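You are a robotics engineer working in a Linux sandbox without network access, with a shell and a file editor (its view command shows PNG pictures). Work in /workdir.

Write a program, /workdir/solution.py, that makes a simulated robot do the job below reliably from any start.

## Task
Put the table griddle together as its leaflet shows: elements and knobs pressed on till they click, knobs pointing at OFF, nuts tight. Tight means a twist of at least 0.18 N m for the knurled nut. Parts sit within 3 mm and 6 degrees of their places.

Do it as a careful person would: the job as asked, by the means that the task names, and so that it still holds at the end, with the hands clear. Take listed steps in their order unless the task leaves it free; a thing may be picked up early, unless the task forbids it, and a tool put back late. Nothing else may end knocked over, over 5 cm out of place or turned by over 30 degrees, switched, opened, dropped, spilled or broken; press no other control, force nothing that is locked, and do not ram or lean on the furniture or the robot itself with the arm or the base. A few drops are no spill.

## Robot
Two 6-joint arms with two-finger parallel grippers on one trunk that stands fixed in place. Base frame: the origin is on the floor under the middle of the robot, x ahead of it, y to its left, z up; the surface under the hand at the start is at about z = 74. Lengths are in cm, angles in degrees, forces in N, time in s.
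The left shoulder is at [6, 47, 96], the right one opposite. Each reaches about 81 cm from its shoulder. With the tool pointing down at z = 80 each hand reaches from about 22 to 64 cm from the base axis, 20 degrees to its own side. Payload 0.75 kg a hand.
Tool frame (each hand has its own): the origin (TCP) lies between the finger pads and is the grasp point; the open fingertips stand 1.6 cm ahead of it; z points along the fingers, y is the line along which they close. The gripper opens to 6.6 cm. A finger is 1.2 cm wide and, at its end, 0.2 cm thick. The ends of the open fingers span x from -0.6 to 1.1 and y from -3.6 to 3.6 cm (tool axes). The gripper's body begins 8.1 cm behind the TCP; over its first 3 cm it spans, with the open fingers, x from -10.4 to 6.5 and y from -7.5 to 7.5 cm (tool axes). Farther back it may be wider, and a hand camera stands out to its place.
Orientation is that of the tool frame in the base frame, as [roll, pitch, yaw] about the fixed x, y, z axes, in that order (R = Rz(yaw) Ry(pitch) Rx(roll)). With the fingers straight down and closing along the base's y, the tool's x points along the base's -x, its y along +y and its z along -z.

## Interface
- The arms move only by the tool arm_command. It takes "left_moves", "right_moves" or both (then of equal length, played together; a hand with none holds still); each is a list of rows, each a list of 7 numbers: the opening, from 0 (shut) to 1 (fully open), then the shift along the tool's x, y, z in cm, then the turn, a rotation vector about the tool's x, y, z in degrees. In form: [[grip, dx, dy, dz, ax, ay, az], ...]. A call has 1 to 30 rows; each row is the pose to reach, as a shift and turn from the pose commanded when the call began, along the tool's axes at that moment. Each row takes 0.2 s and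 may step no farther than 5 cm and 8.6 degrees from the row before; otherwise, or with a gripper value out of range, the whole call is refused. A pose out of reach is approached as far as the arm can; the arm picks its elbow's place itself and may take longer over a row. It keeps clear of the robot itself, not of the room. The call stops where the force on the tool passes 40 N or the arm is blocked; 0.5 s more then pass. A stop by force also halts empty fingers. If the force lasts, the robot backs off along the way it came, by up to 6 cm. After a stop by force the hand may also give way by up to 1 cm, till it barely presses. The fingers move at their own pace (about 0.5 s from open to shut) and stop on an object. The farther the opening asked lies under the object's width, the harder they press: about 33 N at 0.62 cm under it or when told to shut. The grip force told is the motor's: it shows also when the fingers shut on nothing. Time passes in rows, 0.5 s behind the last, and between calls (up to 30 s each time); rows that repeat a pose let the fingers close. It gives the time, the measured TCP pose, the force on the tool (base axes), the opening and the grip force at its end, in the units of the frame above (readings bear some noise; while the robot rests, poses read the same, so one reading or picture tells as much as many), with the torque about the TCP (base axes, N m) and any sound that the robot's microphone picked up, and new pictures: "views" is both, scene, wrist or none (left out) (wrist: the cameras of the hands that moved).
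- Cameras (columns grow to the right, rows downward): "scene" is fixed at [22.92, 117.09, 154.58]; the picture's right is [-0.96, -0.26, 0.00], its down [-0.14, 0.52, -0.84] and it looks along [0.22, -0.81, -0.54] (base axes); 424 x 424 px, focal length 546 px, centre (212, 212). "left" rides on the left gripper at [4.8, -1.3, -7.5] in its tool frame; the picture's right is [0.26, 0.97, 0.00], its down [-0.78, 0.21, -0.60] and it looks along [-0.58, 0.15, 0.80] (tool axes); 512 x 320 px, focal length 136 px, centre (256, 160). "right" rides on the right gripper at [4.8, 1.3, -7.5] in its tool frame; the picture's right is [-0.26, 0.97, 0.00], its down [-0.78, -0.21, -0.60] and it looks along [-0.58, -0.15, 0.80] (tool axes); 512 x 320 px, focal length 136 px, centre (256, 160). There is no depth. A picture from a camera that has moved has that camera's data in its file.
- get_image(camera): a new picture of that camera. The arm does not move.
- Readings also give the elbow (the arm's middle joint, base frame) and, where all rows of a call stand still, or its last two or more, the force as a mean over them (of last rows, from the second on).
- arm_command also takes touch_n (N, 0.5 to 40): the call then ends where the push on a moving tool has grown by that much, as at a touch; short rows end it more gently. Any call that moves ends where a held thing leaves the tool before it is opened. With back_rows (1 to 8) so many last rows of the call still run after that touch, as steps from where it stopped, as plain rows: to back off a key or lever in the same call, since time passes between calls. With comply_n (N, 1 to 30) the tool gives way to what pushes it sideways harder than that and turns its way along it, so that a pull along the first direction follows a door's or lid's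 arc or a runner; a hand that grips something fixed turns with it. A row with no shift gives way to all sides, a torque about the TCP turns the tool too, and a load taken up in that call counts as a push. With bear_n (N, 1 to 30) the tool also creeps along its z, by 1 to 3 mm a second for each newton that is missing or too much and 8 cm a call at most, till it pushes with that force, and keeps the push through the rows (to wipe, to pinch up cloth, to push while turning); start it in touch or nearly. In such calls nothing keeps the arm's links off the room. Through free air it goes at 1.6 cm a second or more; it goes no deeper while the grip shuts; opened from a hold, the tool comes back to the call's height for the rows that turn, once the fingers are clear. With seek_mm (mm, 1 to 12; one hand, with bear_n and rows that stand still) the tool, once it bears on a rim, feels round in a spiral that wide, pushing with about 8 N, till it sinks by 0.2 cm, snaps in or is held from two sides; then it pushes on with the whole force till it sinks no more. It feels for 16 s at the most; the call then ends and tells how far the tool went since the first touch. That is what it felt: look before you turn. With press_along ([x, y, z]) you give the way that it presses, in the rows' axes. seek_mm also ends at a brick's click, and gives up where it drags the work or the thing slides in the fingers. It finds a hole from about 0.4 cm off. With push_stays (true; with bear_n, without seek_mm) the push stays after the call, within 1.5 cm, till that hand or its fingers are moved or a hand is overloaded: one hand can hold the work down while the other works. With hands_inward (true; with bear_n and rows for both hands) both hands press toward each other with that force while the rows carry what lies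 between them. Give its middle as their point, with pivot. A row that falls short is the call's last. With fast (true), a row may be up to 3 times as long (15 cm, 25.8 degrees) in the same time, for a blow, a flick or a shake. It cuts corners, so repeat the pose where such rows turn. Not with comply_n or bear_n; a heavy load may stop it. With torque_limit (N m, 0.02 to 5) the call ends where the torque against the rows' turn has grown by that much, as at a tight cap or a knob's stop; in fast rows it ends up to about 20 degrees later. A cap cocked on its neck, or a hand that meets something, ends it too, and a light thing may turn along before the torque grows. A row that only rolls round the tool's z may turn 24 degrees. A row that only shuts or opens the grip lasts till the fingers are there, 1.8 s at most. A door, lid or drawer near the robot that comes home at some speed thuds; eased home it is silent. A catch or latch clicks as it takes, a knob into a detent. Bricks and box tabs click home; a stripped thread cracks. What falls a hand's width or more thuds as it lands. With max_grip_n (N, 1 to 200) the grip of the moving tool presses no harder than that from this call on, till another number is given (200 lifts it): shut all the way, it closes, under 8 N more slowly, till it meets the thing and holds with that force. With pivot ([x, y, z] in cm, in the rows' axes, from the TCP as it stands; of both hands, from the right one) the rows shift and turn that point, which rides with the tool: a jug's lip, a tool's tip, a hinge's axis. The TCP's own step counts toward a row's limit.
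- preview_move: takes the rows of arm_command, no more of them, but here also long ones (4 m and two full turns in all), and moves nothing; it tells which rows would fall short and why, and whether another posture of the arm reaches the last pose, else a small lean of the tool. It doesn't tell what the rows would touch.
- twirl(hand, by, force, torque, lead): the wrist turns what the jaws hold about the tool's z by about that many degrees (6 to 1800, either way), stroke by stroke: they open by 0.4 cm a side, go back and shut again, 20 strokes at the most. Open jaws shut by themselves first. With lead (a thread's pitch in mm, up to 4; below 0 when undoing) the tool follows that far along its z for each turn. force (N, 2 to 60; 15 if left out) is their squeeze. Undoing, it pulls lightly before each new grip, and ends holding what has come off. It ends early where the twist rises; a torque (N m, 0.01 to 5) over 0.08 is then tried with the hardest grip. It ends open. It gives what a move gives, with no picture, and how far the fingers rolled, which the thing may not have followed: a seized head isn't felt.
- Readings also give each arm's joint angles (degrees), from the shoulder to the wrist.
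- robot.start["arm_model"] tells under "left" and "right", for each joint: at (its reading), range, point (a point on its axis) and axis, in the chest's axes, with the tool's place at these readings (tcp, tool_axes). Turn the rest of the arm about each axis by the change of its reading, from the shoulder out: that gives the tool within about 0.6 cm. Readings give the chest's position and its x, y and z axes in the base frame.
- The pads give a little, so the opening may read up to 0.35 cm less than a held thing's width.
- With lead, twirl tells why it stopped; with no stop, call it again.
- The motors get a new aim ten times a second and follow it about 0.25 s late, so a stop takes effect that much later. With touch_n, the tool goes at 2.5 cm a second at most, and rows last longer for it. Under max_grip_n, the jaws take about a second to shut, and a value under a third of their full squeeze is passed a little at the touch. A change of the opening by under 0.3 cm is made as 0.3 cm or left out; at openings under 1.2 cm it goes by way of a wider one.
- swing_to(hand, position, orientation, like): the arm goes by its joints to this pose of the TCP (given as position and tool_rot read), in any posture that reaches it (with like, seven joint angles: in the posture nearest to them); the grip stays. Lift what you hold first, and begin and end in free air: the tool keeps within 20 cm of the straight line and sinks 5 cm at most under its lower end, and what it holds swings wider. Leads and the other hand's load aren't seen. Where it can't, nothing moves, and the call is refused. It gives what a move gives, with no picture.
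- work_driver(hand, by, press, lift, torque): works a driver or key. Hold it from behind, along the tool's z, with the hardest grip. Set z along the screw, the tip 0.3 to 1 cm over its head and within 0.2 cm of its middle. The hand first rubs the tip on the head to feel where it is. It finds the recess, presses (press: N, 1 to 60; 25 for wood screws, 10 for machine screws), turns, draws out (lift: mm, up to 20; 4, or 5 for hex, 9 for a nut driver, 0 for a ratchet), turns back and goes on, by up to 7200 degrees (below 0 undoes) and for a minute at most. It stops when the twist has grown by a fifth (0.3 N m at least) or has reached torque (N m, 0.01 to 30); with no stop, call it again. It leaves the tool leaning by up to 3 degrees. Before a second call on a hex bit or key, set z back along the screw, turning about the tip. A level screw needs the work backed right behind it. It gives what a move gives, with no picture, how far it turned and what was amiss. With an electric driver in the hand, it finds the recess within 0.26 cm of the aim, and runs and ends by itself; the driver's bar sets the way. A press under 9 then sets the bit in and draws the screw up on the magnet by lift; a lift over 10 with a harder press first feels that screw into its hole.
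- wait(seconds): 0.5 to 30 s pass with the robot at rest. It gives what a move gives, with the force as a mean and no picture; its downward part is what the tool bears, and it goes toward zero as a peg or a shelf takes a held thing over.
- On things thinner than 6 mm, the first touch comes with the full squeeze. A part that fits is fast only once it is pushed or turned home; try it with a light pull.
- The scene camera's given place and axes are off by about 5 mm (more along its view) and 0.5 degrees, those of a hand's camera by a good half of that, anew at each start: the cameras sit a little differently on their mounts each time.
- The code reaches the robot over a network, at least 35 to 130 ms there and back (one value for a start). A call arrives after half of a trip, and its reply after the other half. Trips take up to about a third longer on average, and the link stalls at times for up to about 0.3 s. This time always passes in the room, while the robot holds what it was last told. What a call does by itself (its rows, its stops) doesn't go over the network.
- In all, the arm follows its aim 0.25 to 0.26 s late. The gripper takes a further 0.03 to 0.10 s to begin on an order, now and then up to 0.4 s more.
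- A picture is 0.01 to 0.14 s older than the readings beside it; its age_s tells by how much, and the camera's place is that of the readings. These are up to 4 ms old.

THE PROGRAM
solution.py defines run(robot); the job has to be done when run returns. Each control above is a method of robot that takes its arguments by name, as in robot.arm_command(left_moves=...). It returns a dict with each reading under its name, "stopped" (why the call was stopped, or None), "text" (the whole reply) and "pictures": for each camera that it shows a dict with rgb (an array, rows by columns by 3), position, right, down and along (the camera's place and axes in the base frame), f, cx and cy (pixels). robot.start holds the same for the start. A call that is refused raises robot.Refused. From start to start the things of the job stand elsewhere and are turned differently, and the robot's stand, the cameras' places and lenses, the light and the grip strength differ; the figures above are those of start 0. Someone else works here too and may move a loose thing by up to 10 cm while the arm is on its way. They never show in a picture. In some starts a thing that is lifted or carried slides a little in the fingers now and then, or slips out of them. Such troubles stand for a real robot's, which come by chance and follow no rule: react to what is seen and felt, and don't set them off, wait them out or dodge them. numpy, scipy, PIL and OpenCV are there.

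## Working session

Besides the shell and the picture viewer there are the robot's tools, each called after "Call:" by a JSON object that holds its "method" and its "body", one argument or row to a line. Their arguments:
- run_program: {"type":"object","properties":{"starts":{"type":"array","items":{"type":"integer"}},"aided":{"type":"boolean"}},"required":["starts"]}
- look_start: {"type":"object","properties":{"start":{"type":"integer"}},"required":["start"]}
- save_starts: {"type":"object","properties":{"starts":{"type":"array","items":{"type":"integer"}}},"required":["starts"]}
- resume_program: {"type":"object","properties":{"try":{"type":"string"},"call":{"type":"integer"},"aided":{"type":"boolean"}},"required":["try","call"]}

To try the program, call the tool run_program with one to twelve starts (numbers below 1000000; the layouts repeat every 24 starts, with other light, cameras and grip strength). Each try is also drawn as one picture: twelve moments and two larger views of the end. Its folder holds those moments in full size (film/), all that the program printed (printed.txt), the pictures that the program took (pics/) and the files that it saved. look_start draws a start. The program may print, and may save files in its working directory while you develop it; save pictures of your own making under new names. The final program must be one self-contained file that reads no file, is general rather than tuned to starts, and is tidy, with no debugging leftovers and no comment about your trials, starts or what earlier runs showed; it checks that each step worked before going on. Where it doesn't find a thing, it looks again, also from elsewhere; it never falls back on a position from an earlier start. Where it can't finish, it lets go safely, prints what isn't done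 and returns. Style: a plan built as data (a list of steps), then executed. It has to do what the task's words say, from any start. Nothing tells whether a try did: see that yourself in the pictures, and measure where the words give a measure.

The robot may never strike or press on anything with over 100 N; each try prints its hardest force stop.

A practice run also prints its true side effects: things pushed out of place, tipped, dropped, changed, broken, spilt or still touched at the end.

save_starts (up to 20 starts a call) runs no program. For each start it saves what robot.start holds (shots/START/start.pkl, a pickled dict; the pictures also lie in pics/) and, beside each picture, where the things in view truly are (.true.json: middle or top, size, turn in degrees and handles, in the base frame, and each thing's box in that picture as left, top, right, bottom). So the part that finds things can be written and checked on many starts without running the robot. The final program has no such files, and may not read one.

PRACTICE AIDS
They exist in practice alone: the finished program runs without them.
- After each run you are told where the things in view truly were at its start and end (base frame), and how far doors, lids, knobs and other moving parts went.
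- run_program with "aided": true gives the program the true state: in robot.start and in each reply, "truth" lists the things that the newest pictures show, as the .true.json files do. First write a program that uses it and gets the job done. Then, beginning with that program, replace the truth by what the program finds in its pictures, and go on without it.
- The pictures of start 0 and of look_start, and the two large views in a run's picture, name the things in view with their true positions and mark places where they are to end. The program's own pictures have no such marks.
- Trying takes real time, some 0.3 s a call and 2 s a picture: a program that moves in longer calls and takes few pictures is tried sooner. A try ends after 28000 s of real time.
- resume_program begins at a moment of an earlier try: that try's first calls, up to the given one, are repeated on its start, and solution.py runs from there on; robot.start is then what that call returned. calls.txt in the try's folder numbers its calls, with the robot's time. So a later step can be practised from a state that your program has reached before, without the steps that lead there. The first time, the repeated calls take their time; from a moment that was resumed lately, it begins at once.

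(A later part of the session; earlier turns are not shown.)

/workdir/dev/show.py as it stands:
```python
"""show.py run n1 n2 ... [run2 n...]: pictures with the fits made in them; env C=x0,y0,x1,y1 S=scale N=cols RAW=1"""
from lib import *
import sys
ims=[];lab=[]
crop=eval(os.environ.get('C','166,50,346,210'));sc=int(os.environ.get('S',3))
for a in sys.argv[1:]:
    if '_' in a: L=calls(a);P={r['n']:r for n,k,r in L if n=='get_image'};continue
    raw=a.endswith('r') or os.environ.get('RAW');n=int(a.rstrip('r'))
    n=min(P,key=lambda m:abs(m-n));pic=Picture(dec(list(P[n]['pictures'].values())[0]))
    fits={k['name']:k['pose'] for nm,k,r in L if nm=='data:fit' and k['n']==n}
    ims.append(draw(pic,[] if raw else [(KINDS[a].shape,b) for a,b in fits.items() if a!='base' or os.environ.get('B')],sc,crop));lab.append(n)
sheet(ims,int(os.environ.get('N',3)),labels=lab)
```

```bash
cd /workdir/dev; for d in ../runs/03[3-9]* ../runs/040* ../runs/043*; do grep -B1 -A0 "TROUBLE.*not seen" $d/log.txt | grep measure | sed "s/^[0-9] //; s/ sd .*//; s/  */ /g; s|^|$(basename $d) |" | head -3; done | cut -c1-150; cat pk.py; cat src/g_kinds.py
```

```text
033_start62 [1023 1999s] measure base q 0.0 share 0.0 surprise 0.0 [ 0. 0. -0. 0. 0. 0.]
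034_start75 [1060 2032s] measure base q 0.0 share 0.0 surprise 0.0 [ 0. 0. -0. 0. 0. 0.]
034_start75 [1079 2074s] measure base q 0.0 share 0.0 surprise 0.0 [-0. 0. -0. 0. 0. 0.]
034_start75 [1098 2116s] measure base q 0.0 share 0.0 surprise 0.0 [ 0. 0. -0. 0. 0. 0.]
035_start67 [455 767s] measure flat plate q 0.26 share 0.87 surprise 3.74 [ 1.9 1.08 -0. 0.08 0.12 -4.49]
035_start68 [304 518s] measure heating element q 0.19 share 1.0 surprise 5.03 [ 1.58 2.35 0.35 -0.12 -0.05 -1.79]
035_start73 [141 247s] measure knob q 0.07 share 1.0 surprise 1.25 [ 0.42 -0.59 0.01 0.04 -0. -2.05]
036_start9 [291 549s] measure ceramic rest q 0.34 share 0.77 surprise 2.22 [-0.41 0.2 -0.08 -1.35 4.63 -5.81]
036_start9 [879 1867s] measure side handle q 0.18 share 0.8 surprise 2.13 [ 0.23 0.21 0.4 -0.42 -0.24 -1.24]
036_start9 [1360 2873s] measure knob q 0.19 share 1.0 surprise 2.66 [ 0.48 -1.48 -0.11 0.05 0.07 -0.76]
037_start10 [728 1271s] measure lock pin q 0.17 share 0.69 surprise 5.04 [ 2.04 2.22 0.03 -0.01 0.11 0.73]
037_start10 [796 1400s] measure lock pin q 0.0 share 0.0 surprise 0.0 [-0. 0. -0. 0. 0. 0.]
037_start13 [267 462s] measure knob q 0.13 share 1.0 surprise 1.06 [-0.36 -0.2 0.03 -0.01 -0.06 -4.7 ]
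037_start13 [431 758s] measure ceramic rest q 0.0 share 0.0 surprise 0.0 [ 0. -0. -0. 0. 0. 0.]
037_start13 [543 977s] measure ceramic rest q 0.52 share 0.39 surprise 0.45 [ 0.05 0.04 0.04 0.97 -1.28 0.95]
037_start2 [123 223s] measure knob q 0.11 share 0.93 surprise 2.05 [ 0.72 -0.95 0.04 -0.01 0.03 2.82]
037_start2 [1454 2782s] measure lock pin q 0.39 share 1.0 surprise 4.83 [-1.55 2.27 -0.19 0.19 0.14 6.6 ]
037_start2 [1879 3574s] measure side handle q 0.47 share 1.0 surprise 1.74 [ 0.05 0.01 0.02 -0.64 -0.14 -0.17]
037_start9 [1202 2199s] measure knob q 0.05 share 0.71 surprise 2.34 [-0.35 0.74 -0.13 -1.75 2.95 -0.5 ]
037_start9 [1256 2293s] measure knob q 0.12 share 1.0 surprise 1.6 [-0.38 0.4 0.02 -0.04 0. 8.47]
037_start9 [1410 2564s] measure knob q 0.07 share 1.0 surprise 0.6 [ 0.24 -0.05 0.07 -0. -0.01 -0.05]
038_start76 [796 1414s] measure short guard q 0.21 share 0.69 surprise 3.2 [ -0.23 1.43 -0.03 0.04 -0.01 -11.92]
038_start79 [127 214s] measure knob q 0.14 share 1.0 surprise 1.19 [-0.42 0.08 0.15 0.01 -0.1 3.14]
038_start80 [160 258s] measure knob q 0.06 share 1.0 surprise 0.73 [ 0.36 0.01 -0.08 -0.01 0.03 0.83]
038_start81 [74 127s] measure grease cup q 0.14 share 1.0 surprise 1.38 [-0.04 0.39 0. -0.13 0.05 -7.03]
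039_start85 [157 260s] measure knob q 0.09 share 1.0 surprise 1.72 [ 0.84 -0.55 -0.03 0. -0.01 2.33]
039_start91 [73 125s] measure grease cup q 0.18 share 1.0 surprise 2.59 [ 0.72 0.71 0.18 -0.04 -0.07 10.33]
040_start100 [308 487s] measure ceramic rest q 0.21 share 1.0 surprise 2.25 [ 1.07 0.75 -0. -0.03 0.1 3.67]
040_start76 [140 228s] measure knob q 0.2 share 1.0 surprise 0.73 [-0.03 -0.22 0. 0.03 0.01 -3.67]
040_start97 [919 1746s] measure knob q 0.44 share 0.82 surprise 0.55 [ 0.04 0.02 0.1 0.11 -0.02 -0.98]
040_start99 [169 276s] measure knob q 0.22 share 1.0 surprise 2.04 [-0.84 -0.68 -0.01 -0.07 -0.06 -5.67]
043_start103 [266 488s] measure lock pin q 0.48 share 1.0 surprise 0.7 [-0.01 -0.05 0.01 -0.74 0.15 0. ]
043_start104 [188 316s] measure lock pin q 0.47 share 0.67 surprise 6.49 [ 2.46 -2.95 -0.06 0.22 -0.18 3.22]
043_start104 [567 1031s] measure lock pin q 0.43 share 1.0 surprise 3.28 [ 0.51 -0.41 0.32 0.09 1.6 -0.16]
043_start105 [432 781s] measure side handle q 0.43 share 1.0 surprise 0.95 [-0.29 0.06 0.16 -0.05 0.03 -0.47]
043_start107 [537 963s] measure lock pin q 0.48 share 1.0 surprise 0.59 [-0.01 0.04 0.03 -0.18 -0.07 0.29]
043_start109 [943 1781s] measure long guard q 0.12 share 0.88 surprise 1.81 [ 0.34 -0.86 0.07 -0. -0.04 5.05]
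043_start109 [959 1815s] measure long guard q 0.11 share 0.87 surprise 0.8 [ 0.08 -0.29 -0. -0.1 -0.01 3.09]
043_start109 [975 1846s] measure long guard q 0.12 share 0.86 surprise 1.08 [-0.09 -0.55 -0. -0. 0.02 2.84]
043_start110 [76 133s] measure grease cup q 0.1 share 0.99 surprise 4.23 [-1.29 -2.05 0.2 0.04 -0.01 -3.91]
043_start112 [291 497s] measure ceramic rest q 0.13 share 1.0 surprise 2.91 [-0.47 -1.55 -0.11 -0.01 -0.02 -5.55]
import glob,re,sys,collections
import numpy as np
want=sys.argv[1]
for f in sorted(glob.glob('/workdir/runs/0[34]*/log.txt')):
    if int(f.split('/')[-2][:3])<int(sys.argv[2]): continue
    name=None;pecks=[];sinks=[]
    for l in open(f):
        m=re.search(r'\] pick ([a-z ]+) (left|right).*lean (\S+).*opening (\S+)',l)
        if m: name=m[1];pecks=[];sinks=[];lean=m[3];op=m[4]
        m=re.search(r'peck (\d+) offset \[(.*?)\] at \[(.*?)\] sunk (\S+)',l)
        if m:
            at=np.array(m[3].split(),float);pecks.append('%.2f/%.2f'%(float(m[4]),np.hypot(*at[:2])))
        m=re.search(r'sink \S+ \[(.*?)\]',l)
        if m:
            at=np.array(m[1].split(),float);sinks.append('%.2f/%.2f'%(at[2],np.hypot(*at[:2])))
        if name and want in name and pecks and ('TROUBLE' in l or '== step' in l):
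            if len(sys.argv)<4 or len(pecks)>1 or 'TROUBLE' in l: print(f.split('/')[-2],lean,op,' '.join(pecks[-7:]).replace('0.','.'),len(pecks),'|',' '.join(sinks),'BAD' if 'TROUBLE' in l else '')
            pecks=[]
# --------------------------------------------------------------------------------------
# The kinds of things: how each is recognised, gripped and fitted.
# --------------------------------------------------------------------------------------

ANY = (-9, 9)
SLACK, TIGHT = 1.3, 0.6  # how much wider than a thing the fingers open: as a rule, and where room is short


@dataclass
class Grip:
    """The tool's pose in a thing's frame. A skewed grip turns the thing square as it closes."""
    pose: np.ndarray
    width: float
    cost: float = 0.0
    slack: float = SLACK
    unskewed: "Grip" = None

    def skewed(self, axis, angle, slack):
        """This grip, turned about an axis through its bite."""
        point = carry(self.pose, BITE)
        pose = shift(*point) @ turn(*angle * axis) @ shift(*-point) @ self.pose
        return Grip(pose, self.width, self.cost + abs(angle) / 6, self.slack + slack, self) if angle else self

    def square(self):
        return self.unskewed or self

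    @property
    def opening(self):
        return min(self.width + self.slack, OPEN)


@dataclass(eq=False)
class Kind:
    shape: Shape
    period: float = 360.0       # the turn after which it looks the same; 0 if it is round
    sure: float = 0.55          # a fit of this quality leaves no doubt
    tints: tuple = (ANY,) * 3   # the ranges of its tint
    bites: tuple = ()           # x, y, height of the fingertips, yaw, width, cost
    lean: float = 48.0          # how far the tool may lean in a grip
    entry: float = 0.0          # how far above its seat it first meets the base
    play: float = 0.08          # how far off it may be and still go in
    rim: float = 0.0            # how far above its seat the fingertips have to stay
    fixing: str = "lay"         # lay, slot, click or screw
    leeway: float = 0.33        # how far off its seat a picture may show it
    bulk: float = 1.0           # how hard it is to find a spot to set it down
    snug: tuple = ()            # a force that squares it against a wall of its seat
    rub: tuple = ()             # a force that slides it along its seat, in case one end lies on the rim
    pats: tuple = ()            # like the bites, for pressing it home with the fingertips
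    toppled: tuple = ()         # the postures in which it may lie after a fall, with their bites, if any

    @property
    def bed(self):
        """How far it has to sink at its seat's mouth to show that it is going in."""
        return 0.33 if self.fixing == "screw" else min(0.7 * self.entry, 0.62)

    def yaws(self):
        return np.arange(0, 360, self.period or 20)

    def drop(self, grip_pose):
        """How far above its seat the fingers have to let go of it."""
        return max(self.rim - carry(grip_pose, TIPS)[:, 2].min(), 0)

    def postures(self):
        return [np.eye(4)] + [posture for posture, _ in self.toppled]

    def grips(self, skews=(0,), posture=0):
        """The grips for one of its postures."""
        grips, is_round, lying = [], not self.period and not posture, self.postures()[posture]
        bite = BITE * (0.2 if self.fixing == "screw" else 1, 1, 1)
        for (x, y, height, yaw, width, cost), side, lean in itertools.product(
                self.toppled[posture - 1][1] if posture else self.bites, self.yaws() if is_round else (0, 180),
                np.arange(-self.lean, self.lean + 1, 6)):
            pose = flat_pose(x, y, 0, yaw + side) @ turn(y=lean) @ DOWN @ shift(*-bite)
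            pose = inverse(lying) @ raised(pose, height - carry(pose, TIPS)[:, 2].min())
            grip = Grip(pose, width, cost + (lean / 24) ** 2)
            for skew in (0,) if is_round else skews:
                slack = width / np.cos(skew * RAD) - width + 2.2 * abs(np.tan(skew * RAD))
                grips.append(grip.skewed(lying[2, :3], skew, slack))
        return grips


def on_side(middle, height, yaw=0):
    """The posture of a thing that lies with its top toward x. Middle is how far up it the origin is put."""
    return shift(-middle, 0, height / 2) @ turn(y=90) @ turn(z=yaw)


def rest_shape():
    shape = slab_shape(3.5, 0.7, 1.17, step=0.2)
    shape.samples[shape.samples[:, 2] > 1.16, 7] = LIT
    return shape


def plate_kind(ribbed):
    return Kind(plate_shape(ribbed), 360, 0.58, ((-9, -0.1), ANY, ANY),
                [(0, -5.69, 0.95, 0, 0.6, 0)], 42, DECK - LEDGE, leeway=0.28, bulk=6, snug=(0, -6, 0))


def guard_kind(half):
    return Kind(guard_shape(half), 180, 0.5, lean=36, entry=DECK - GROOVE, fixing="slot", leeway=1.2, bulk=20,
                bites=[(x, 0, 4.6, 0, 0.27, abs(x) / 4) for x in (0, -3, 3)])


KINDS = {
    "base": Kind(base_shape()),
    "leaflet": Kind(leaflet_shape(), bulk=20),
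    "rack": Kind(rack_shape(), 360, 0.47, bulk=20),
    "flat plate": plate_kind(False),
    "ribbed plate": plate_kind(True),
    "heating element": Kind(element_shape(), 360, 0.62, ((-9, 0), ANY, ANY),
                            [(0, 0.1, 0.45, 90, 3.6, 0)], 42, 0.65, 0.06, fixing="click", bulk=6,
                            pats=[(0, 0, 1.47, yaw, 0, 0) for yaw in (0, 45, 90, 135)]),
    "side handle": Kind(slab_shape(1.7, 4.8, 1.4, DARK, (-3.2, 0, 3.2)), 180, 0.56,
                        ((-9, -0.2), (0.12, 9), ANY),
                        [(0, y, 0.75, 90, 3.4, abs(y)) for y in (0, -2.5, 2.5)], 48, 2.5, 0.06, 1.45,
                        pats=[(0, 0, 1.4, 0, 4.0, 0), (0, 0, 1.4, 90, 2.0, 3)], toppled=[(on_side(0.7, 3.4), [])]),
    "grease cup": Kind(cup_shape(), 180, 0.56, ((-9, -0.2), ANY, ANY),
                       [(0, 0, 1.75, 0, 3.4, 0.7), (0, 0, 1.75, 90, 5.2, 0)], 42, DECK - WELL,
                       toppled=[(on_side(1.4, 3.4, 90), [(0.9, 0, 1.2, 0, 5.2, 0)]),
                                (on_side(1.4, 5.2), [(0.9, 0, 2.1, 0, 3.4, 0)])]),
    "pin block": Kind(slab_shape(1.38, 3.2, 2.1, EITHER, (-2, 2), DARK), 180, 0.6,
                      ((-0.4, 0.5), (0.1, 9), (0.15, 9)),
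                      [(0, y, 0.9, 90, 2.76, abs(y) / 2) for y in (0, -1.5, 1.5)],
                      toppled=[(on_side(1.05, 2.76), [])]),
    "ceramic rest": Kind(rest_shape(), 180, 0.6, ((0.12, 9), (-0.12, 0.12), (-0.15, 0.15)),
                         [(x, 0, 0.65, 0, 1.4, abs(x) / 2) for x in (0, -2, 2)], 48, 0.6, 0.12, 0.62,
                         leeway=0.28, bulk=1.5, rub=(5, 0, 0), toppled=[(on_side(0.585, 1.4, 90), [])]),
    "knob": Kind(knob_shape(), 360, 0.53, ((-9, -0.3), ANY, ANY),
                 [(0, 0, 1.2, 90, 0.9, 0), (0, 0, 1.2, 0, 3.13, 0.7)], 42, 0.9, 0.06, fixing="click",
                 pats=[(0, 0, 2.35, 90, 0, 0)]),
    "lock pin": Kind(pin_shape(), 0, 0.57, (ANY, ANY, (0.2, 9)),
                     [(0, 0, 2.05, 0, 1.56, 0)], 48, 1.7, rim=1.75,
                     toppled=[(on_side(2.6, 1.56), [(0, 0, 0.2, 0, 1.56, 0)]), (shift(z=3.15) @ DOWN, [])]),
    "knurled nut": Kind(nut_shape(), 0, 0.52, (ANY, (-0.2, 0.2), (-0.25, 0.25)),
                        [(0, 0, 0.35, 0, 2.54, 0)], 48, 1.1, 0.06, fixing="screw",
                        toppled=[(on_side(0.65, 2.5), [(0.35, 0, 0.45, 0, 2.54, 0)])]),
    "short guard": guard_kind(6.0),
    "long guard": guard_kind(12.5),
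}

# What the table holds besides the base and the guards in their rack; one plate is ribbed.
INVENTORY = {"rack": 1, "flat plate": 2, "heating element": 2, "side handle": 2, "grease cup": 1,
             "pin block": 1, "ceramic rest": 2, "knob": 3, "lock pin": 2, "knurled nut": 2}
```

```bash
cd /workdir/dev; cat src/i_planner.py; C=186,70,326,190 S=3 N=4 python show.py 043_start104 529 533 537 544 547 549 553 567r
```

```text
# --------------------------------------------------------------------------------------
# Choosing arms, grips and places. Costs are infinite where something can't be done.
# --------------------------------------------------------------------------------------

SKEWS = (0, -14, 14, -28, 28, -42, 42, -55, 55)
HOP_COST, SLIDE_COST = 5.0, 5.0


@dataclass
class Choice:
    """A way to take a thing: straight to its goal, or first to a spot on the way."""
    cost: float = np.inf
    arm: Arm = None
    grip: Grip = None
    spot: np.ndarray = None


def reach_costs(arm, tools):
    farther = tools.copy()
    farther[..., :3, 3] += 0.4 * unit((tools[..., :3, 3] - SHOULDERS[arm.hand]) * LEVEL)
    joints = arm.joints_at(farther)
    margin = np.minimum(joint_margin(joints), arm.margin(raised(tools, 5)))
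    margin[tools[..., 2, 2] > -0.55] = 0
    near = (margin > 0) & (tools[..., 0, 3] - 12 * tools[..., 0, 2] < 32)
    margin[near] = np.minimum(margin[near], 12 * (trunk_gap(arm.hand, joints[near]) - 0.9))
    cost = 4 * np.exp(-np.abs(margin) / 5) + (joints[..., 5] / 220) ** 2
    for pose in arm.mishaps:
        cost += 3 * (np.abs((tools - pose) * (5, 5, 5, 0.5)).max(axis=(-1, -2)) < 1)
    return np.where(margin > 0, cost, np.inf)


def crowding(relief, tools, opening, give):
    """How much the fingers are hemmed in. Give is how deep they may seem to reach into something."""
    inside, near, close = (relief.depth(tools, finger_points(opening), margin) for margin in (-0.25, 0.25, 1.0))
    blocked = (inside > give) | (relief.depth(tools, BODY_POINTS, 1.0) > -0.5)
    return np.where(blocked, np.inf, 4 * np.clip(near, 0, 2) + np.clip(close, 0, 2))


def grip_costs(arm, poses, grips, relief=None, seated=False):
    """What each grip costs with the thing at each pose. At a seat, the fingers hardly open."""
    tools = np.asarray(poses)[:, None] @ np.array([grip.pose for grip in grips])
    costs = reach_costs(arm, tools)
    openings = np.array([grip.width + 0.2 if seated else grip.opening for grip in grips])
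    for opening in set(openings) if relief else ():
        chosen = np.isfinite(costs) & (openings == opening)
        costs[chosen] += crowding(relief, tools[chosen], opening, 0.3 * seated) * (0.15 if seated else 1.0)
    return costs


class Goal:
    """Where a thing is to go, and what each arm's grips cost there."""

    def __init__(self, arms, kind, pose, relief, yaws=None):
        self.relief, self.options = relief, {}
        grips = [grip for grip in kind.grips() if kind.fixing != "screw" or grip.pose[2, 2] < -0.999]
        self.poses = np.array([raised(pose, kind.drop(grips[0].pose)) @ turn(z=yaw) for yaw in yaws or kind.yaws()])
        upright = len(grips)
        if kind.fixing != "screw":
            grips += [grip for posture in range(len(kind.toppled)) for grip in kind.grips(posture=posture + 1)]
        for arm in arms:
            costs = grip_costs(arm, self.poses, grips, relief, True).min(axis=0)
            costs += [grip.cost for grip in grips]
            best = [k for rank, k in enumerate(np.argsort(costs))
                    if np.isfinite(costs[k]) and (rank < 40 or k >= upright)]
            if best:
                self.options[arm] = [grips[k] for k in best], costs[best]

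    def from_poses(self, poses, relief):
        """The best choice for taking the thing here from each of some poses."""
        choices = [Choice()] * len(poses)
        for arm, (grips, there) in self.options.items():
            for k, costs in enumerate(grip_costs(arm, poses, grips, relief) + there):
                if costs.min() < choices[k].cost:
                    choices[k] = Choice(costs.min(), arm, grips[costs.argmin()])
        return choices


def free_spots(world, thing, relief, posture):
    """Poses at which a thing can be set down: on the table, or on the flat plate once it is in."""
    rng = np.random.default_rng(0)
    outline = carry(posture, thing.kind.shape.samples[::2, :3]) * LEVEL
    spots = np.array([flat_pose(x, y, TABLE, rng.uniform(0, 360))
                      for x in np.arange(23, 72, 1.2) for y in np.arange(-56, 56, 1.2)])
    spots = spots[world.in_work_area(carry(spots, outline), 1.8).all(axis=1)
                  & (relief.depth(spots, outline, 2.25) < 0.05)]
    flat, ribbed = (world.named(name)[0] for name in ("flat plate", "ribbed plate"))
    if flat.seat is not None:
        upper = np.array([flat.pose @ flat_pose(x, y, DECK - LEDGE, rng.uniform(0, 360))
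                          for x in np.arange(-5, 5.1, 0.25) for y in np.arange(-3, 4.1, 0.7)])
        spots = np.concatenate([spots, upper[~ribbed.covers(carry(upper, outline), 0).any(axis=1)
                                             & (relief.depth(upper, outline, 1.0) < 0.5)]])
    return spots @ posture


def cramped_grips(thing):
    """Grips for a thing that has come to lie where room is short: narrow, shallow, or across its slant."""
    grips = [Grip(shift(*higher * thing.pose[2, :3]) @ grip.pose, grip.width, grip.cost + 8 + 10 * higher, TIGHT)
             for grip in thing.kind.grips(posture=thing.lie) for higher in (0, 0.25) if thing.home is not None]
    rolls = range(-36, 37, 12) if thing.posture is None else (0,)
    return [grip.skewed(np.cross(grip.pose[:3, 1], thing.kind.postures()[thing.lie][2, :3]), roll, abs(roll) / 80)
            for grip in grips for roll in rolls]


def choose_hop(arms, world, thing, goal, ghosts=()):
    """The best way to set a thing down where it is easier to take on. Ghosts keep places free."""
    present = world.surroundings(thing)
    future = Relief([other for other in world.things if other is not thing] + list(ghosts))
    grips, best = thing.kind.grips(SKEWS, thing.lie) + cramped_grips(thing), Choice()
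    places = np.concatenate([free_spots(world, thing, future, thing.kind.postures()[k]) for k in {0, thing.lie}])
    for arm in arms if grips else ():
        here = grip_costs(arm, [thing.pose], grips, present)[0] + [grip.cost for grip in grips]
        usable = [k for k in np.argsort(here) if here[k] < here.min() + 8]
        usable = usable[:10] + usable[10::len(usable) // 40 + 1]
        spots = places
        for relief in (None, future) if usable and len(spots) else ():
            onward = np.array([choice.cost for choice in goal.from_poses(spots, relief)])
            apart = np.linalg.norm(spots[:, :2, 3] - goal.poses[0, :2, 3], axis=1)
            way = np.linalg.norm(spots[:, :2, 3] - thing.pose[:2, 3], axis=1)
            onward = np.minimum(onward, 30 + 0.3 * apart) + 0.015 * (way + apart)
            costs = grip_costs(arm, spots, [grips[k].square() for k in usable], relief)
            costs += here[usable] + onward[:, None]
            spot, grip = np.unravel_index(costs.argmin(), costs.shape)
            if relief and costs.min() + HOP_COST < best.cost:
                best = Choice(costs.min() + HOP_COST, arm, grips[usable[grip]], spots[spot])
            spots = spots[np.argsort(costs.min(axis=1))[:60]]
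    return best


def slide_path(start, end, step=2.5):
    """Poses of the base on its way over the table; its ends move by a step at most."""
    swing, way = wrap(yaw_of(end) - yaw_of(start)), (end - start)[:2, 3]
    count = int((norm(way) + abs(swing) * RAD * 14) / step) + 1
    return [flat_pose(*(start[:2, 3] + part * way), start[2, 3], yaw_of(start) + part * swing)
            for part in np.linspace(0, 1, count + 1)[1:]]


def in_the_way(world, end):
    """The things that the base would hit, or leave no room to grip, on its way to a pose."""
    backs = np.array([inverse(pose) for pose in slide_path(world.base.pose, end, 4)])
    body = np.array([(14.1, 9.85, 0), (17.55, 4.75, MIDDLE)])
    found = []
    for thing in world.things[1:]:
        if thing.seat is not None or norm((thing.pose - end)[:2, 3]) > 42:
            continue
        checks = [(carry(backs @ thing.pose, thing.kind.shape.samples[::4, :3]), 1.2)]
        for x, y, _, yaw, width, _ in thing.kind.bites[:1] if thing.home is None else ():
            fingers = np.outer((-0.5, 0.5), (0, width if thing.kind.period else 0, 0))
            checks.append((carry(backs[-1] @ thing.pose @ flat_pose(x, y, 0, yaw), fingers), 2.9))
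        if any(((np.abs(points[..., :1]) < body[:, 0] + margin)
                & (np.abs(points[..., 1:2] - body[:, 2]) < body[:, 1] + margin)).any() for points, margin in checks):
            found.append(thing)
    return found


@cache
def stands(facing):
    """A grid of poses for the base, near the robot."""
    return np.array([flat_pose(x, y, TABLE, 90 * facing + yaw) for x in np.arange(33, 52, 1.2)
                     for y in np.arange(-12, 9, 1.5) for yaw in range(-30, 31, 5)])


@dataclass(eq=False)
class Seat:
    """Where a part belongs, in the base's frame."""
    name: str
    pose: np.ndarray

    @cache
    def grips(self):
        """The easy grips for which there is room at the seat."""
        kind, base = KINDS[self.name], Thing("base", shift(50, 0, TABLE))
        grips = [grip for grip in kind.grips() if grip.cost < (0.01 if kind.fixing == "screw" else 3.5)]
        tools = np.array([raised(base.pose @ self.pose @ grip.pose, kind.drop(grip.pose)) for grip in grips])
        room = np.isfinite(crowding(Relief([base]), tools, grips[0].width + 0.2, 0.3))
        return list(itertools.compress(grips, room))[::1 if kind.period else 3]

    def reach(self, arm, poses):
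        """What it costs an arm to get here, with the base at each of some poses."""
        return (grip_costs(arm, poses @ self.pose, self.grips()) + [grip.cost for grip in self.grips()]).min(axis=1)

    @cache
    def reach_at_stands(self, arm, facing):
        return self.reach(arm, stands(facing))

    def costs(self, arms, world, facing):
        """What it costs to bring a part here with the base where it is, and at each of the stands."""
        by_arm = []
        for arm in arms:
            away = min(norm((thing.pose[:3, 3] - SHOULDERS[arm.hand])[:2]) for thing in world.loose(self.name))
            by_arm.append(np.r_[self.reach(arm, world.base.pose[None]), self.reach_at_stands(arm, facing)]
                          + (away > 68) * KINDS[self.name].bulk * HOP_COST)
        return np.minimum(np.min(by_arm, axis=0), 200)


def work_poses(arms, world, stages):
    """Where the base could stand for the first stage, and where for the last: the best first, no two alike."""
    facing = np.sign(world.base.pose[1, 0])
    poses = np.r_[[world.base.pose], stands(facing)]
    usable = np.r_[True, world.in_work_area(carry(poses[1:], CORNERS), 0.5).all(axis=1)]
    poses = poses[usable]
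    costs, *earlier = (sum(seat.costs(arms, world, facing)[usable] for seat in seats) for seats in stages[::-1])
    last = costs.argmin()
    for slides, more in enumerate(earlier, 1):
        costs = more + np.minimum(costs, costs.min() + SLIDE_COST * slides)
    costs[1:] += SLIDE_COST
    waiting, given = [(costs[0], 0, [])], []
    for k in 1 + np.argsort(costs[1:]):
        while waiting and waiting[0][0] <= costs[k]:
            cost, best, bulky = heapq.heappop(waiting)
            ends = carry(poses[best], CORNERS)
            if not any(bulky == other and np.abs(ends - there).max() < 4 for there, other in given):
                given.append((ends, bulky))
                note(1, "work pose", poses[best][:2, 3], yaw_of(poses[best]), cost, costs[best], costs.min(), costs[0])  #D
                yield poses[best], poses[last if stages[1:] else best]
        things = in_the_way(world, poses[k])
        heapq.heappush(waiting, (costs[k] + sum(0.6 * thing.kind.bulk ** 2 for thing in things), k,
                                 [thing for thing in things if thing.kind.bulk > 2]))
```

View /workdir/v/a.png

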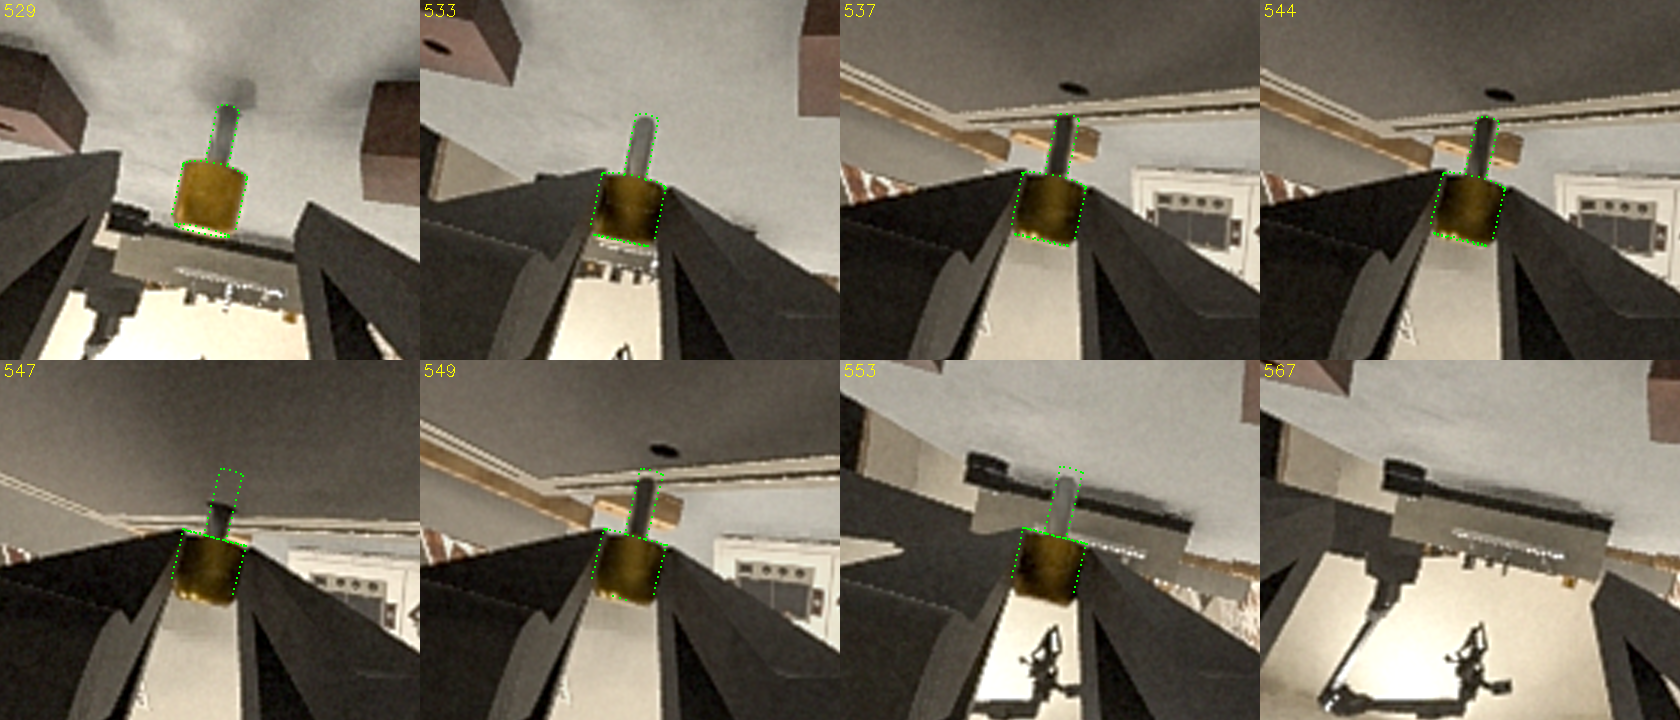

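```bash
cd /workdir/dev; cat src/b_shape.py; grep -n -A14 "def pin_shape\|def nut_shape\|def knob_shape" src/c_parts.py | cut -d- -f2- | head -50; python pk.py pin 33 1; cat t9.py
```

```text
# --------------------------------------------------------------------------------------
# Shapes: the edges that a thing shows in a picture, and the solids that hide them.
# --------------------------------------------------------------------------------------

DARK, EITHER, BRIGHT, LIT = -1, 0, 1, 2  # lit is bright, except in the shade


class Shape:
    """Edge samples and solids. An edge's tone says how its inner (left) side looks."""

    def __init__(self, tone=EITHER, step=0.25):
        self.tone, self.step = tone, step
        self.samples = np.zeros((0, 9))
        self.boxes = np.zeros((0, 2, 3))
        self.cylinders = []
        self.clearance = 0.12  # by how much the sight of an edge has to miss other things

    def add(self, points, tangents, tone, weight, radius=0.0):
        rest = np.tile([radius, tone, weight], (len(points), 1))
        tangents = np.broadcast_to(unit(tangents), points.shape)
        self.samples = np.vstack([self.samples, np.hstack([points, tangents, rest])])

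    def line(self, a, b, tone=EITHER, weight=1.0, radius=0.0):
        a, b = np.array(a, float), np.array(b, float)
        count = max(1, int(norm(b - a) / self.step + 0.27))
        along = (np.arange(count)[:, None] + 0.8) / (count + 0.6)
        self.add(a + along * (b - a), b - a, tone, weight, radius)

    def rect(self, x0, x1, y0, y1, z, tone=EITHER, weight=1.0):
        corners = [(x0, y0, z), (x1, y0, z), (x1, y1, z), (x0, y1, z)]
        for k in range(4):
            self.line(corners[k - 1], corners[k], tone, weight)

    def ring(self, x, y, z, radius, tone=EITHER, weight=1.0):
        count = max(10, int(2 * np.pi * radius / self.step))
        angle = np.arange(count) * 2 * np.pi / count
        cos, sin = np.cos(angle), np.sin(angle)
        points = np.c_[x + radius * cos, y + radius * sin, np.full(count, z)]
        self.add(points, np.c_[-sin, cos, 0 * cos], tone, weight)

    def tube(self, a, b, radius, tone=EITHER, weight=1.0):
        self.line(a, b, tone, weight, radius)
        self.line(b, a, tone, weight, radius)

    def solid(self, x0, x1, y0, y1, z0, z1):
        box = np.sort([[x0, y0, z0], [x1, y1, z1]], axis=0)
        self.boxes = np.concatenate([self.boxes, box[None]])

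    def box(self, x0, x1, y0, y1, z0, z1, foot=0.5):
        self.solid(x0, x1, y0, y1, z0, z1)
        self.rect(x0, x1, y0, y1, z1)
        if foot:
            self.rect(x0, x1, y0, y1, z0, weight=foot)
        for x, y in itertools.product((x0, x1), (y0, y1)):
            self.line((x, y, z0), (x, y, z1))

    def cylinder(self, x, y, radius, z0, z1, tone=EITHER, weight=1.0, foot=0.5, chamfer=0.0):
        self.cylinders.append((x, y, radius, z0, z1))
        self.ring(x, y, z1, radius - chamfer, weight=weight)
        if foot:
            self.ring(x, y, z0, radius, tone, weight * foot)
        self.tube((x, y, z0), (x, y, z1 - chamfer), radius, tone, weight)

    def hulls(self):
        """The corners of each solid."""
        circle = np.exp(np.arange(12) * 1j * np.pi / 6)
        return ([np.array(list(itertools.product(*box.T))) for box in self.boxes]
                + [np.array([(x + radius * c.real, y + radius * c.imag, z)
                             for c in circle for z in heights])
                   for x, y, radius, *heights in self.cylinders])

    def hides(self, eye, points, margin=-0.015, reach=1.0):
        """Whether the solids, grown by a margin, cut the sight lines from eye to points."""
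        rays = (points - eye + 1e-7).astype(np.float32)
        hidden = np.zeros(len(points), bool)
        if len(self.boxes):
            low = (self.boxes[:, 0] - margin - eye).astype(np.float32)
            high = (self.boxes[:, 1] + margin - eye).astype(np.float32)
            enter, leave = np.float32(0), np.float32(reach)
            for k in range(3):
                a, b = low[:, k, None] / rays[:, k], high[:, k, None] / rays[:, k]
                enter = np.maximum(enter, np.minimum(a, b))
                leave = np.minimum(leave, np.maximum(a, b))
            hidden |= (enter < leave).any(axis=0)
        for x, y, radius, z0, z1 in self.cylinders:
            start = eye[:2] - (x, y)
            length = (rays[:, :2] ** 2).sum(axis=1) + 1e-9
            middle = -(rays[:, :2] @ start) / length
            half = middle ** 2 - (start @ start - (radius + margin) ** 2) / length
            half = np.sqrt(np.maximum(half, 0))
            a, b = (z0 - margin - eye[2]) / rays[:, 2], (z1 + margin - eye[2]) / rays[:, 2]
            enter = np.maximum(np.maximum(middle - half, np.minimum(a, b)), 0)
            hidden |= enter < np.minimum(np.minimum(middle + half, np.maximum(a, b)), reach)
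        return hidden

    def seen_from(self, eye, shaded=False):
        """Points, tangents, tones and weights of the edges in sight."""
        points, tangents = self.samples[:, :3], self.samples[:, 3:6]
        radii, tones, weights = self.samples[:, 6:].T
        left = unit(np.cross(eye - points, tangents))
        points = points - left * radii[:, None]
        keep = ~self.hides(eye, points)
        points, tangents, left = points[keep], tangents[keep], left[keep]
        tones, weights = np.where(tones == LIT, not shaded, tones)[keep], weights[keep]
        if self.tone == EITHER:
            return points, tangents, tones, weights
        side = (self.hides(eye, points + 0.07 * left, 0, 9).astype(int)
                - self.hides(eye, points - 0.07 * left, 0, 9))
        crease = (side == 0) & (tones == EITHER)
        tones = np.where(tones == EITHER, side * (EITHER if shaded else self.tone), tones)
        return points, tangents, tones, np.where(crease, 0.5, 1.0) * weights
91:def pin_shape():
    shape = Shape(step=0.15)
    shape.cylinder(0, 0, 0.78, 1.72, 3.15, foot=1, chamfer=0.12)
    shape.cylinder(0, 0, 0.27, 0.2, 1.72, weight=0.4)
    return shape


98:def nut_shape():
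    shape = Shape(step=0.2)
    shape.cylinder(0, 0, 1.25, 0, 1.3)
    shape.ring(0, 0, 1.3, 0.304, DARK, 2)
    return shape


def guard_shape(half):
    shape = Shape(step=0.3)
    shape.solid(-half, half, -0.13, 0.13, 0, 6.2)
    for side in (-1, 1):
        ends = np.array([(side * (half - 0.8), side * 0.135, 6.2),
                         (side * (0.8 - half), side * 0.135, 6.2)])
        shape.line(*ends, BRIGHT)
        shape.line(*(ends * (1, 1, 0)))
-
124:def knob_shape():
    """The pointer lies along y."""
    shape = Shape(DARK, 0.2)
    shape.cylinder(0, 0, 1.7, 0, 0.9, foot=1)
    shape.box(-0.45, 0.45, -1.565, 1.565, 0.9, 2.33)
    shape.rect(-0.157, 0.157, 0.27, 1.47, 2.4, BRIGHT, 2)
    return shape


RACK_FLOOR = 0.6
RACK_SLOTS = (("long guard", 0.0, 1.6), ("short guard", -7.7, -1.6), ("short guard", 7.7, -1.6))


def rack_shape():
    """The wooden rack, with the top edges of the guards that stand in it."""
036_start9 30.0 2.86 1.09/.25 .61/.11 2 | 1.03/0.69 0.96/1.07 0.73/2.88 BAD
037_start13 18.0 2.86 .07/.24 1.14/.16 2 | 0.06/0.16 
037_start2 54.0 2.86 -.01/.35 .00/.18 .88/.19 3 | 0.13/0.01 BAD
037_start9 36.0 2.86 -.01/.14 .84/.14 2 | 0.12/0.06 
037_start9 30.0 2.86 -.02/.41 .94/.19 2 | 0.14/0.04 
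038_start74 6.0 2.86 .08/.18 .76/.08 2 | 0.05/0.07 
038_start76 6.0 2.86 .17/.32 .73/.13 2 | -0.04/0.07 
039_start84 6.0 2.86 .06/.28 .77/.04 2 | 0.05/0.17 
039_start87 12.0 2.86 -.12/.22 1.09/.25 2 | 0.21/0.09 0.17/0.33 
039_start88 12.0 2.86 .05/.31 .76/.10 2 | 0.05/0.12 
040_start76 6.0 2.86 .05/.24 .90/.15 2 | 0.06/0.09 
040_start90 0.0 2.86 .03/.09 .09/.17 .24/.12 .11/.14 .25/.20 .48/.34 .52/.18 9 | -0.06/0.42 BAD
040_start90 54.0 2.86 1.00/.09 1 | 0.18/0.36 BAD
040_start92 48.0 2.86 .60/.05 .64/.10 2 | 0.10/0.11 
040_start94 6.0 2.86 .00/.21 .90/.21 2 | 0.11/0.14 
040_start96 0.0 2.86 .05/.38 .76/.10 2 | 0.07/0.01 
040_start97 0.0 2.86 1.17/.26 .06/.49 .67/.21 3 | 0.04/0.04 
041_start91 30.0 2.86 .01/.40 .75/.17 -.01/.23 -.01/.12 .36/.15 -.02/.33 .52/.28 7 | 0.13/0.07 
043_start104 54.0 2.86 .09/.16 .09/.10 .09/.17 .19/.12 .10/.18 .23/.22 .79/.35 7 |  BAD
043_start110 0.0 2.86 .69/.23 .10/.23 .69/.24 3 | -0.01/0.08 
from lib import *
import re,sys
LOGLEVEL=0
PIV=spread(0.06,0.03,0.06,0.5,7,0.5)
for run in sys.argv[1:]:
    L=calls(run);F,_,n0=restore(f'/workdir/runs/{run}/state_2.pkl');W=F.world
    log=open(f'/workdir/runs/{run}/log.txt').read()
    pecks=[int(m) for m in re.findall(r'\[(\d+) \d+s\] peck',log)]
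    K=[k for nm,k,r in L if nm=='data:fit' and 'q' in k and k['name'] not in('base','rack') and 'guard' not in k['name']]
    pairs=[(a,b) for a,b in zip(K,K[1:]) if a['name']==b['name'] and b['n']+1 in pecks and (b['n']-2 in pecks or os.environ.get('ALL'))]
    P=pics(run,F,[b['n'] for a,b in pairs])
    for a,b in pairs:
        p=P[b['n']];p.pose=b['cam'];mount=b['mount'][b['hand']=='right']
        th=Thing(a['name'],p.pose@a['pose'],posture=None);W.things=[Thing(x,y,posture=None) for x,y in b['others']]
        held=mount@a['pose'];bite=inverse(held)@shift(*BITE);out=[]
        same=W.fit(p,th,EXACT*0.1)
        for ang in (0,-15,15,-30,30):
            f=W.fit(p,th,moved_spread(bite,PIV),th.pose@bite@turn(y=ang)@inverse(bite));out.append(f)
        f=max(out,key=lambda f:f.quality)
        print(run,b['n'],a['name'][:12].ljust(12),'P' if b['n']-2 in pecks else ' ','before %.2f same %.2f logged %.2f'%(a['q'],same.quality,b['q']),to_twist(inverse(a['pose']@bite)@b['pose']@bite)[[0,2,4]],'piv %.2f'%f.quality,to_twist(inverse(a['pose']@bite)@f.pose@bite)[[0,2,4]]);p.forget()
```

```bash
cd /workdir/dev; cat rec.py | head -90; sed -n 200,262p src/d_vision.py; cat lib.py
```

```text
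import pickle as _pk, time as _time, traceback as _tb, os as _os
np.set_printoptions(precision=2,suppress=True,linewidth=250)
_R=[]
class Rec:
    """records calls; pictures go to the stream as PNG"""
    def __init__(s,robot,n=0):
        s._r=robot;s.start=robot.start;s.Refused=robot.Refused;s._f=open('calls.pkl','wb');s._n=n;s._log('start',{},robot.start);s.clock=0;s._t=open('log.txt','w');_R[:]=[s]
    def _log(s,n,k,r):
        r=dict(r,n=s._n);r['pictures']={c:dict(p,rgb=cv2.imencode('.png',np.asarray(p['rgb']))[1]) for c,p in (r.get('pictures') or {}).items()}
        _pk.dump((n,k,r),s._f);s._f.flush()
    def __reduce__(s): return (int,())
    def __getattr__(s,n):
        if n.startswith('__'): raise AttributeError(n)
        def f(**k):
            if n=='arm_command' and 'open' in _bench:
                h,row,g=_bench.pop('open')
                for r in k[h+'_moves'][row:]: r[0]=g
            try: r=getattr(s._r,n)(**k)
            except Exception as e: s._n+=1;note(0,'REFUSED',n,e);raise
            s._n+=1;s.clock=r.get('clock',s.clock);s._log(n,k,r)
            extra=[l for l in r.get('text','').split('\n') if l.strip() and not l.startswith(('clock','left_','right_','chest','left joints','right joints','stops so far','stopped in'))] if n!='get_image' else []
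            if r.get('stopped') or extra: note(1,'SAID',n,r.get('stopped') or '',extra)
            return r
        return f
_quiet=[]
def note(level,*a):
    if _quiet and level: level+=2
    a=[round(float(x),2) if isinstance(x,(float,np.floating)) else x for x in a]
    if _R: s=_R[0];print(level,f'[{s._n} {s.clock:.0f}s]',*a,file=s._t,flush=True)
    elif level<=globals().get('LOGLEVEL',1): print(*a)
def keep(what,**k):
    if _R: _pk.dump(('data:'+what,k,{'n':_R[0]._n}),_R[0]._f)
class _P(_pk.Pickler):
    def persistent_id(s,o):
        if isinstance(o,type) and globals().get(o.__name__) is o: return o.__name__
class _U(_pk.Unpickler):
    def persistent_load(s,n): return globals()[n]
def checkpoint(worker,step):
    note(0,'== step',step,'cpu',_time.process_time())
    _P(open(f'state_{step}.pkl','wb')).dump((worker,step,_R[0]._n))
def restore(path): return _U(open(path,'rb')).load()
def resume(robot,path):
    w,step,n=restore(path);robot._n=n;w.robot=robot
    for a in w.arms: a.robot=robot;a.read(robot.start) if a.hand+'_position' in robot.start else 0
    return w,step

def logfit(self,picture,thing,doubt,fit):
    note(2, "measure", thing.name, "q", fit.quality, "share", fit.share, "surprise", fit.surprise, to_twist(inverse(thing.pose) @ picture.pose @ fit.pose), "sd", np.sqrt(np.diag(fit.covariance)))
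    keep("fit", n=picture.n, name=thing.name, pose=fit.pose, q=fit.quality, expected=inverse(picture.pose) @ thing.pose, doubt=doubt, cam=picture.pose, hand=picture.hand, mount=[a.known.mount for a in self.arms], width=[a.width for a in self.arms], others=[(t.name, t.pose) for t in self.world.things if t is not thing])
_bench={'rng':None,'done':set()}
def bench_drop(self,arm,pose):
    if 'DROP' not in globals() or 'guard' in arm.load.name or id(arm.load) in _bench['done']: return
    if _bench['rng'] is None: _bench['rng']=np.random.default_rng(int(abs(self.world.corner[1,3])*1000))
    rng=_bench['rng'];route=self.carrying_route(arm,pose);got=[]
    arm.play=got.append;arm.glide(route,10);del arm.play
    k=int(rng.integers(2,11)) if rng.random()<0.85 else int(rng.integers(2,26))
    if rng.random()>DROP or k+3>len(got[0]): return
    _bench['done'].add(id(arm.load));_bench['open']=(arm.hand,k-1,min((arm.width+0.5)/OPEN,1))
    with suppress(Trouble): arm.play(got[0][:k+3])
    arm.lose_aim();note(0,'BENCH DROP',arm.load.name,k,(arm.pose@arm.held)[:3,3],(inverse(self.world.base.pose)@arm.pose@arm.held)[:2,3])
    raise Trouble('dropped')
def bench_step(action):
    if 'DROP' not in globals(): return action
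    def f(fitter,*a):
        try: action(fitter,*a)
        except Impasse as e:
            note(0,'BENCH FAIL',e)
            with suppress(Trouble): fitter.empty_hands()
    return f
        return self.quality * min(self.share / 0.35, 1)


def search(outlines, covariance, count=1500):
    """Twists within the covariance that lay a shape's outlines in some pictures on edges, the best first."""
    root, rng = np.linalg.cholesky(covariance + 1e-9 * np.eye(6)), np.random.default_rng(0)
    motion = np.concatenate([outline.motion for outline in outlines]).reshape(-1, 6) @ root
    gain, axes = np.linalg.eigh(motion.T @ motion / (len(motion) // 2))
    gain, root = np.sqrt(np.maximum(gain, 1e-6)), root @ axes
    cells = [cell for cell in (4, 4, 2, 2, 1) if cell == 1 or gain[-1] > 1.2 * cell] + [1]
    guesses = rng.normal(size=(2 * count, 6)) * np.clip(gain / cells[0], 0.4, 1.2)
    guesses[0] = 0
    for cell in cells:
        scores = np.mean([outline.scores(guesses @ root.T, cell) for outline in outlines], axis=0)
        ranked = guesses[np.argsort(0.004 * (guesses ** 2).sum(axis=1) - scores)[:250]]
        _, first = np.unique(np.round(ranked * gain / (2.0 * cell)) @ 31.0 ** np.arange(6),
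                             return_index=True)
        best = ranked[np.sort(first)[:30]]
        noise = rng.normal(size=(count, 6)) * np.minimum(0.5 * cell / gain, 0.6)
        guesses = np.vstack([best, best[(rng.random(count) ** 2 * len(best)).astype(int)] + noise])
    chosen = [best[0]]
    for guess in best[1:12]:
        if min(norm((guess - other) * gain) for other in chosen) > 2.0:
            chosen.append(guess)
    return np.array(chosen[:3]) @ root.T


def refine(outline, pose, expected, covariance, widths=(1.6, 1.2, 0.9, 0.7, 0.7)):
    """Least squares on the nearest edges, held to the expected pose by its covariance."""
    if len(outline.points) < 8:
        return Fit(expected, covariance)
    prior = np.linalg.inv(covariance + 1e-9 * np.eye(6))
    noise = 0.4 ** 2 * (1 + len(outline.points) / 60)
    for width in widths:
        outline.place(pose)
        offsets, strength = outline.nearest_edges(width)
        slope = np.einsum("ni,nij->nj", outline.normals, outline.motion)
        weighted = slope.T * (strength * outline.weights / noise)
        information = weighted @ slope
        away = to_twist(inverse(expected) @ pose)
        step = np.linalg.solve(information + prior, weighted @ offsets - prior @ away)
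        pose = pose @ from_twist(step)
    own = ~outline.picture.accounts_for(outline.pixels, outline.normals)
    quality = np.average(strength * own, weights=outline.weights * np.maximum(own, 0.08))
    return Fit(pose, np.linalg.inv(information + prior), float(quality), outline.share,
               len(offsets), float(np.sqrt(away @ prior @ away)), information)


def locate(picture, shape, expected, covariance, others=(), shaded=False):
    """Fits a shape near its expected pose. Others are (shape, pose) pairs that may hide it."""
    outline = Outline(picture, shape, expected, others, shaded)
    if len(outline.points) < 8:
        return Fit(expected, covariance)
    fits = []
    for twist in search([outline], covariance):
        pose = expected @ from_twist(twist)
        fits.append(refine(Outline(picture, shape, pose, others, shaded), pose, expected, covariance))
    return max(fits, key=lambda fit: fit.quality - 0.003 * fit.surprise ** 2)


def tint(picture, shape, pose):
    """How much brighter, redder and less blue a thing is than what lies around it."""
    if shape.cylinders:
import os,glob
os.environ['OMP_NUM_THREADS']=os.environ['OPENBLAS_NUM_THREADS']='1'
for _f in sorted(glob.glob('/workdir/dev/src/[a-y]_*.py')): exec(compile(open(_f).read(),_f,'exec'))
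exec(open("/workdir/dev/rec.py").read())
from data import *
import time
np.set_printoptions(precision=2,suppress=True,linewidth=170)
def draw(pic,items,scale=3,crop=None,gamma=.8):
    im=cv2.resize((255*np.minimum(pic.rgb/255,1)**gamma).astype(np.uint8),None,fx=scale,fy=scale,interpolation=cv2.INTER_CUBIC)
    for it in items:
        o=Outline(pic,*it)
        for p,t in zip(o.pixels,o.tones):
            x,y=(p*scale-.5).astype(int); im[y:y+2,x:x+2]=(0,255,0) if t==0 else (255,0,0) if t<0 else (0,128,255)
    if crop is not None: x0,y0,x1,y1=[int(max(0,c)*scale) for c in crop]; im=im[y0:y1,x0:x1]
    return im
class Replay:
    """moves return the readings that went with the next recorded picture"""
    def __init__(s,run):
        L=calls(run);fix=lambda r:dict(r,pictures={c:dec(p) for c,p in r.get('pictures',{}).items()})
        s.start=fix(L[0][2]);s.seq=[];last=s.start;s._n=0;s.fix=fix
        for n,k,r in L[1:]:
            if n=='get_image': s.seq.append((last,r))
            elif 'clock' in r: last=r
    def get_image(s,camera): r=s.seq.pop(0)[1];s._n=r.get('n',0);return s.fix(r)
    def arm_command(s,**k): return s.seq[0][0]
    swing_to=arm_command
def topmap(world,extra=(),sc=5):
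    im=np.full((75*sc,120*sc,3),40,np.uint8);P=lambda p:np.c_[(60-p[:,1])*sc,(90-p[:,0])*sc].astype(np.int32)
    cv2.polylines(im,[P(carry(world.corner,[(60,0,0),(0,0,0),(0,-120,0)]))],0,(255,255,255))
    for s in SHOULDERS.values():
        for r in (58,68): cv2.circle(im,tuple(P(s[None])[0].tolist()),r*sc,(70,70,120))
    for t,c in [(t,(200,200,0)) for t in world.things]+[(t,(0,160,255)) for t in extra]:
        for h in t.kind.shape.hulls(): cv2.polylines(im,[cv2.convexHull(P(carry(t.pose,h)))],1,c)
    return im
view=None
def getw(st):
    w=restore(f'/workdir/dev/w/{st}.pkl');return w[0] if isinstance(w,tuple) else w
def pics(run,F,ns):
    """pictures of a run as the program had them"""
    out={}
    for n,k,r in calls(run):
        if n.startswith('data'):continue
        if n!='get_image': last=r;continue
        if r['n'] not in ns: continue
        c,pic=list(r['pictures'].items())[0];arm=F.arms[c=='right'];arm.read(last);pic=Picture(dec(pic))
        pic.hand,pic.joints,pic.n=c,arm.joints,r['n'];pic.pose=arm.known.camera(arm.joints);pic.covered=finger_mask(pic,arm.known.mount,arm.width);out[r['n']]=pic
    return out
```

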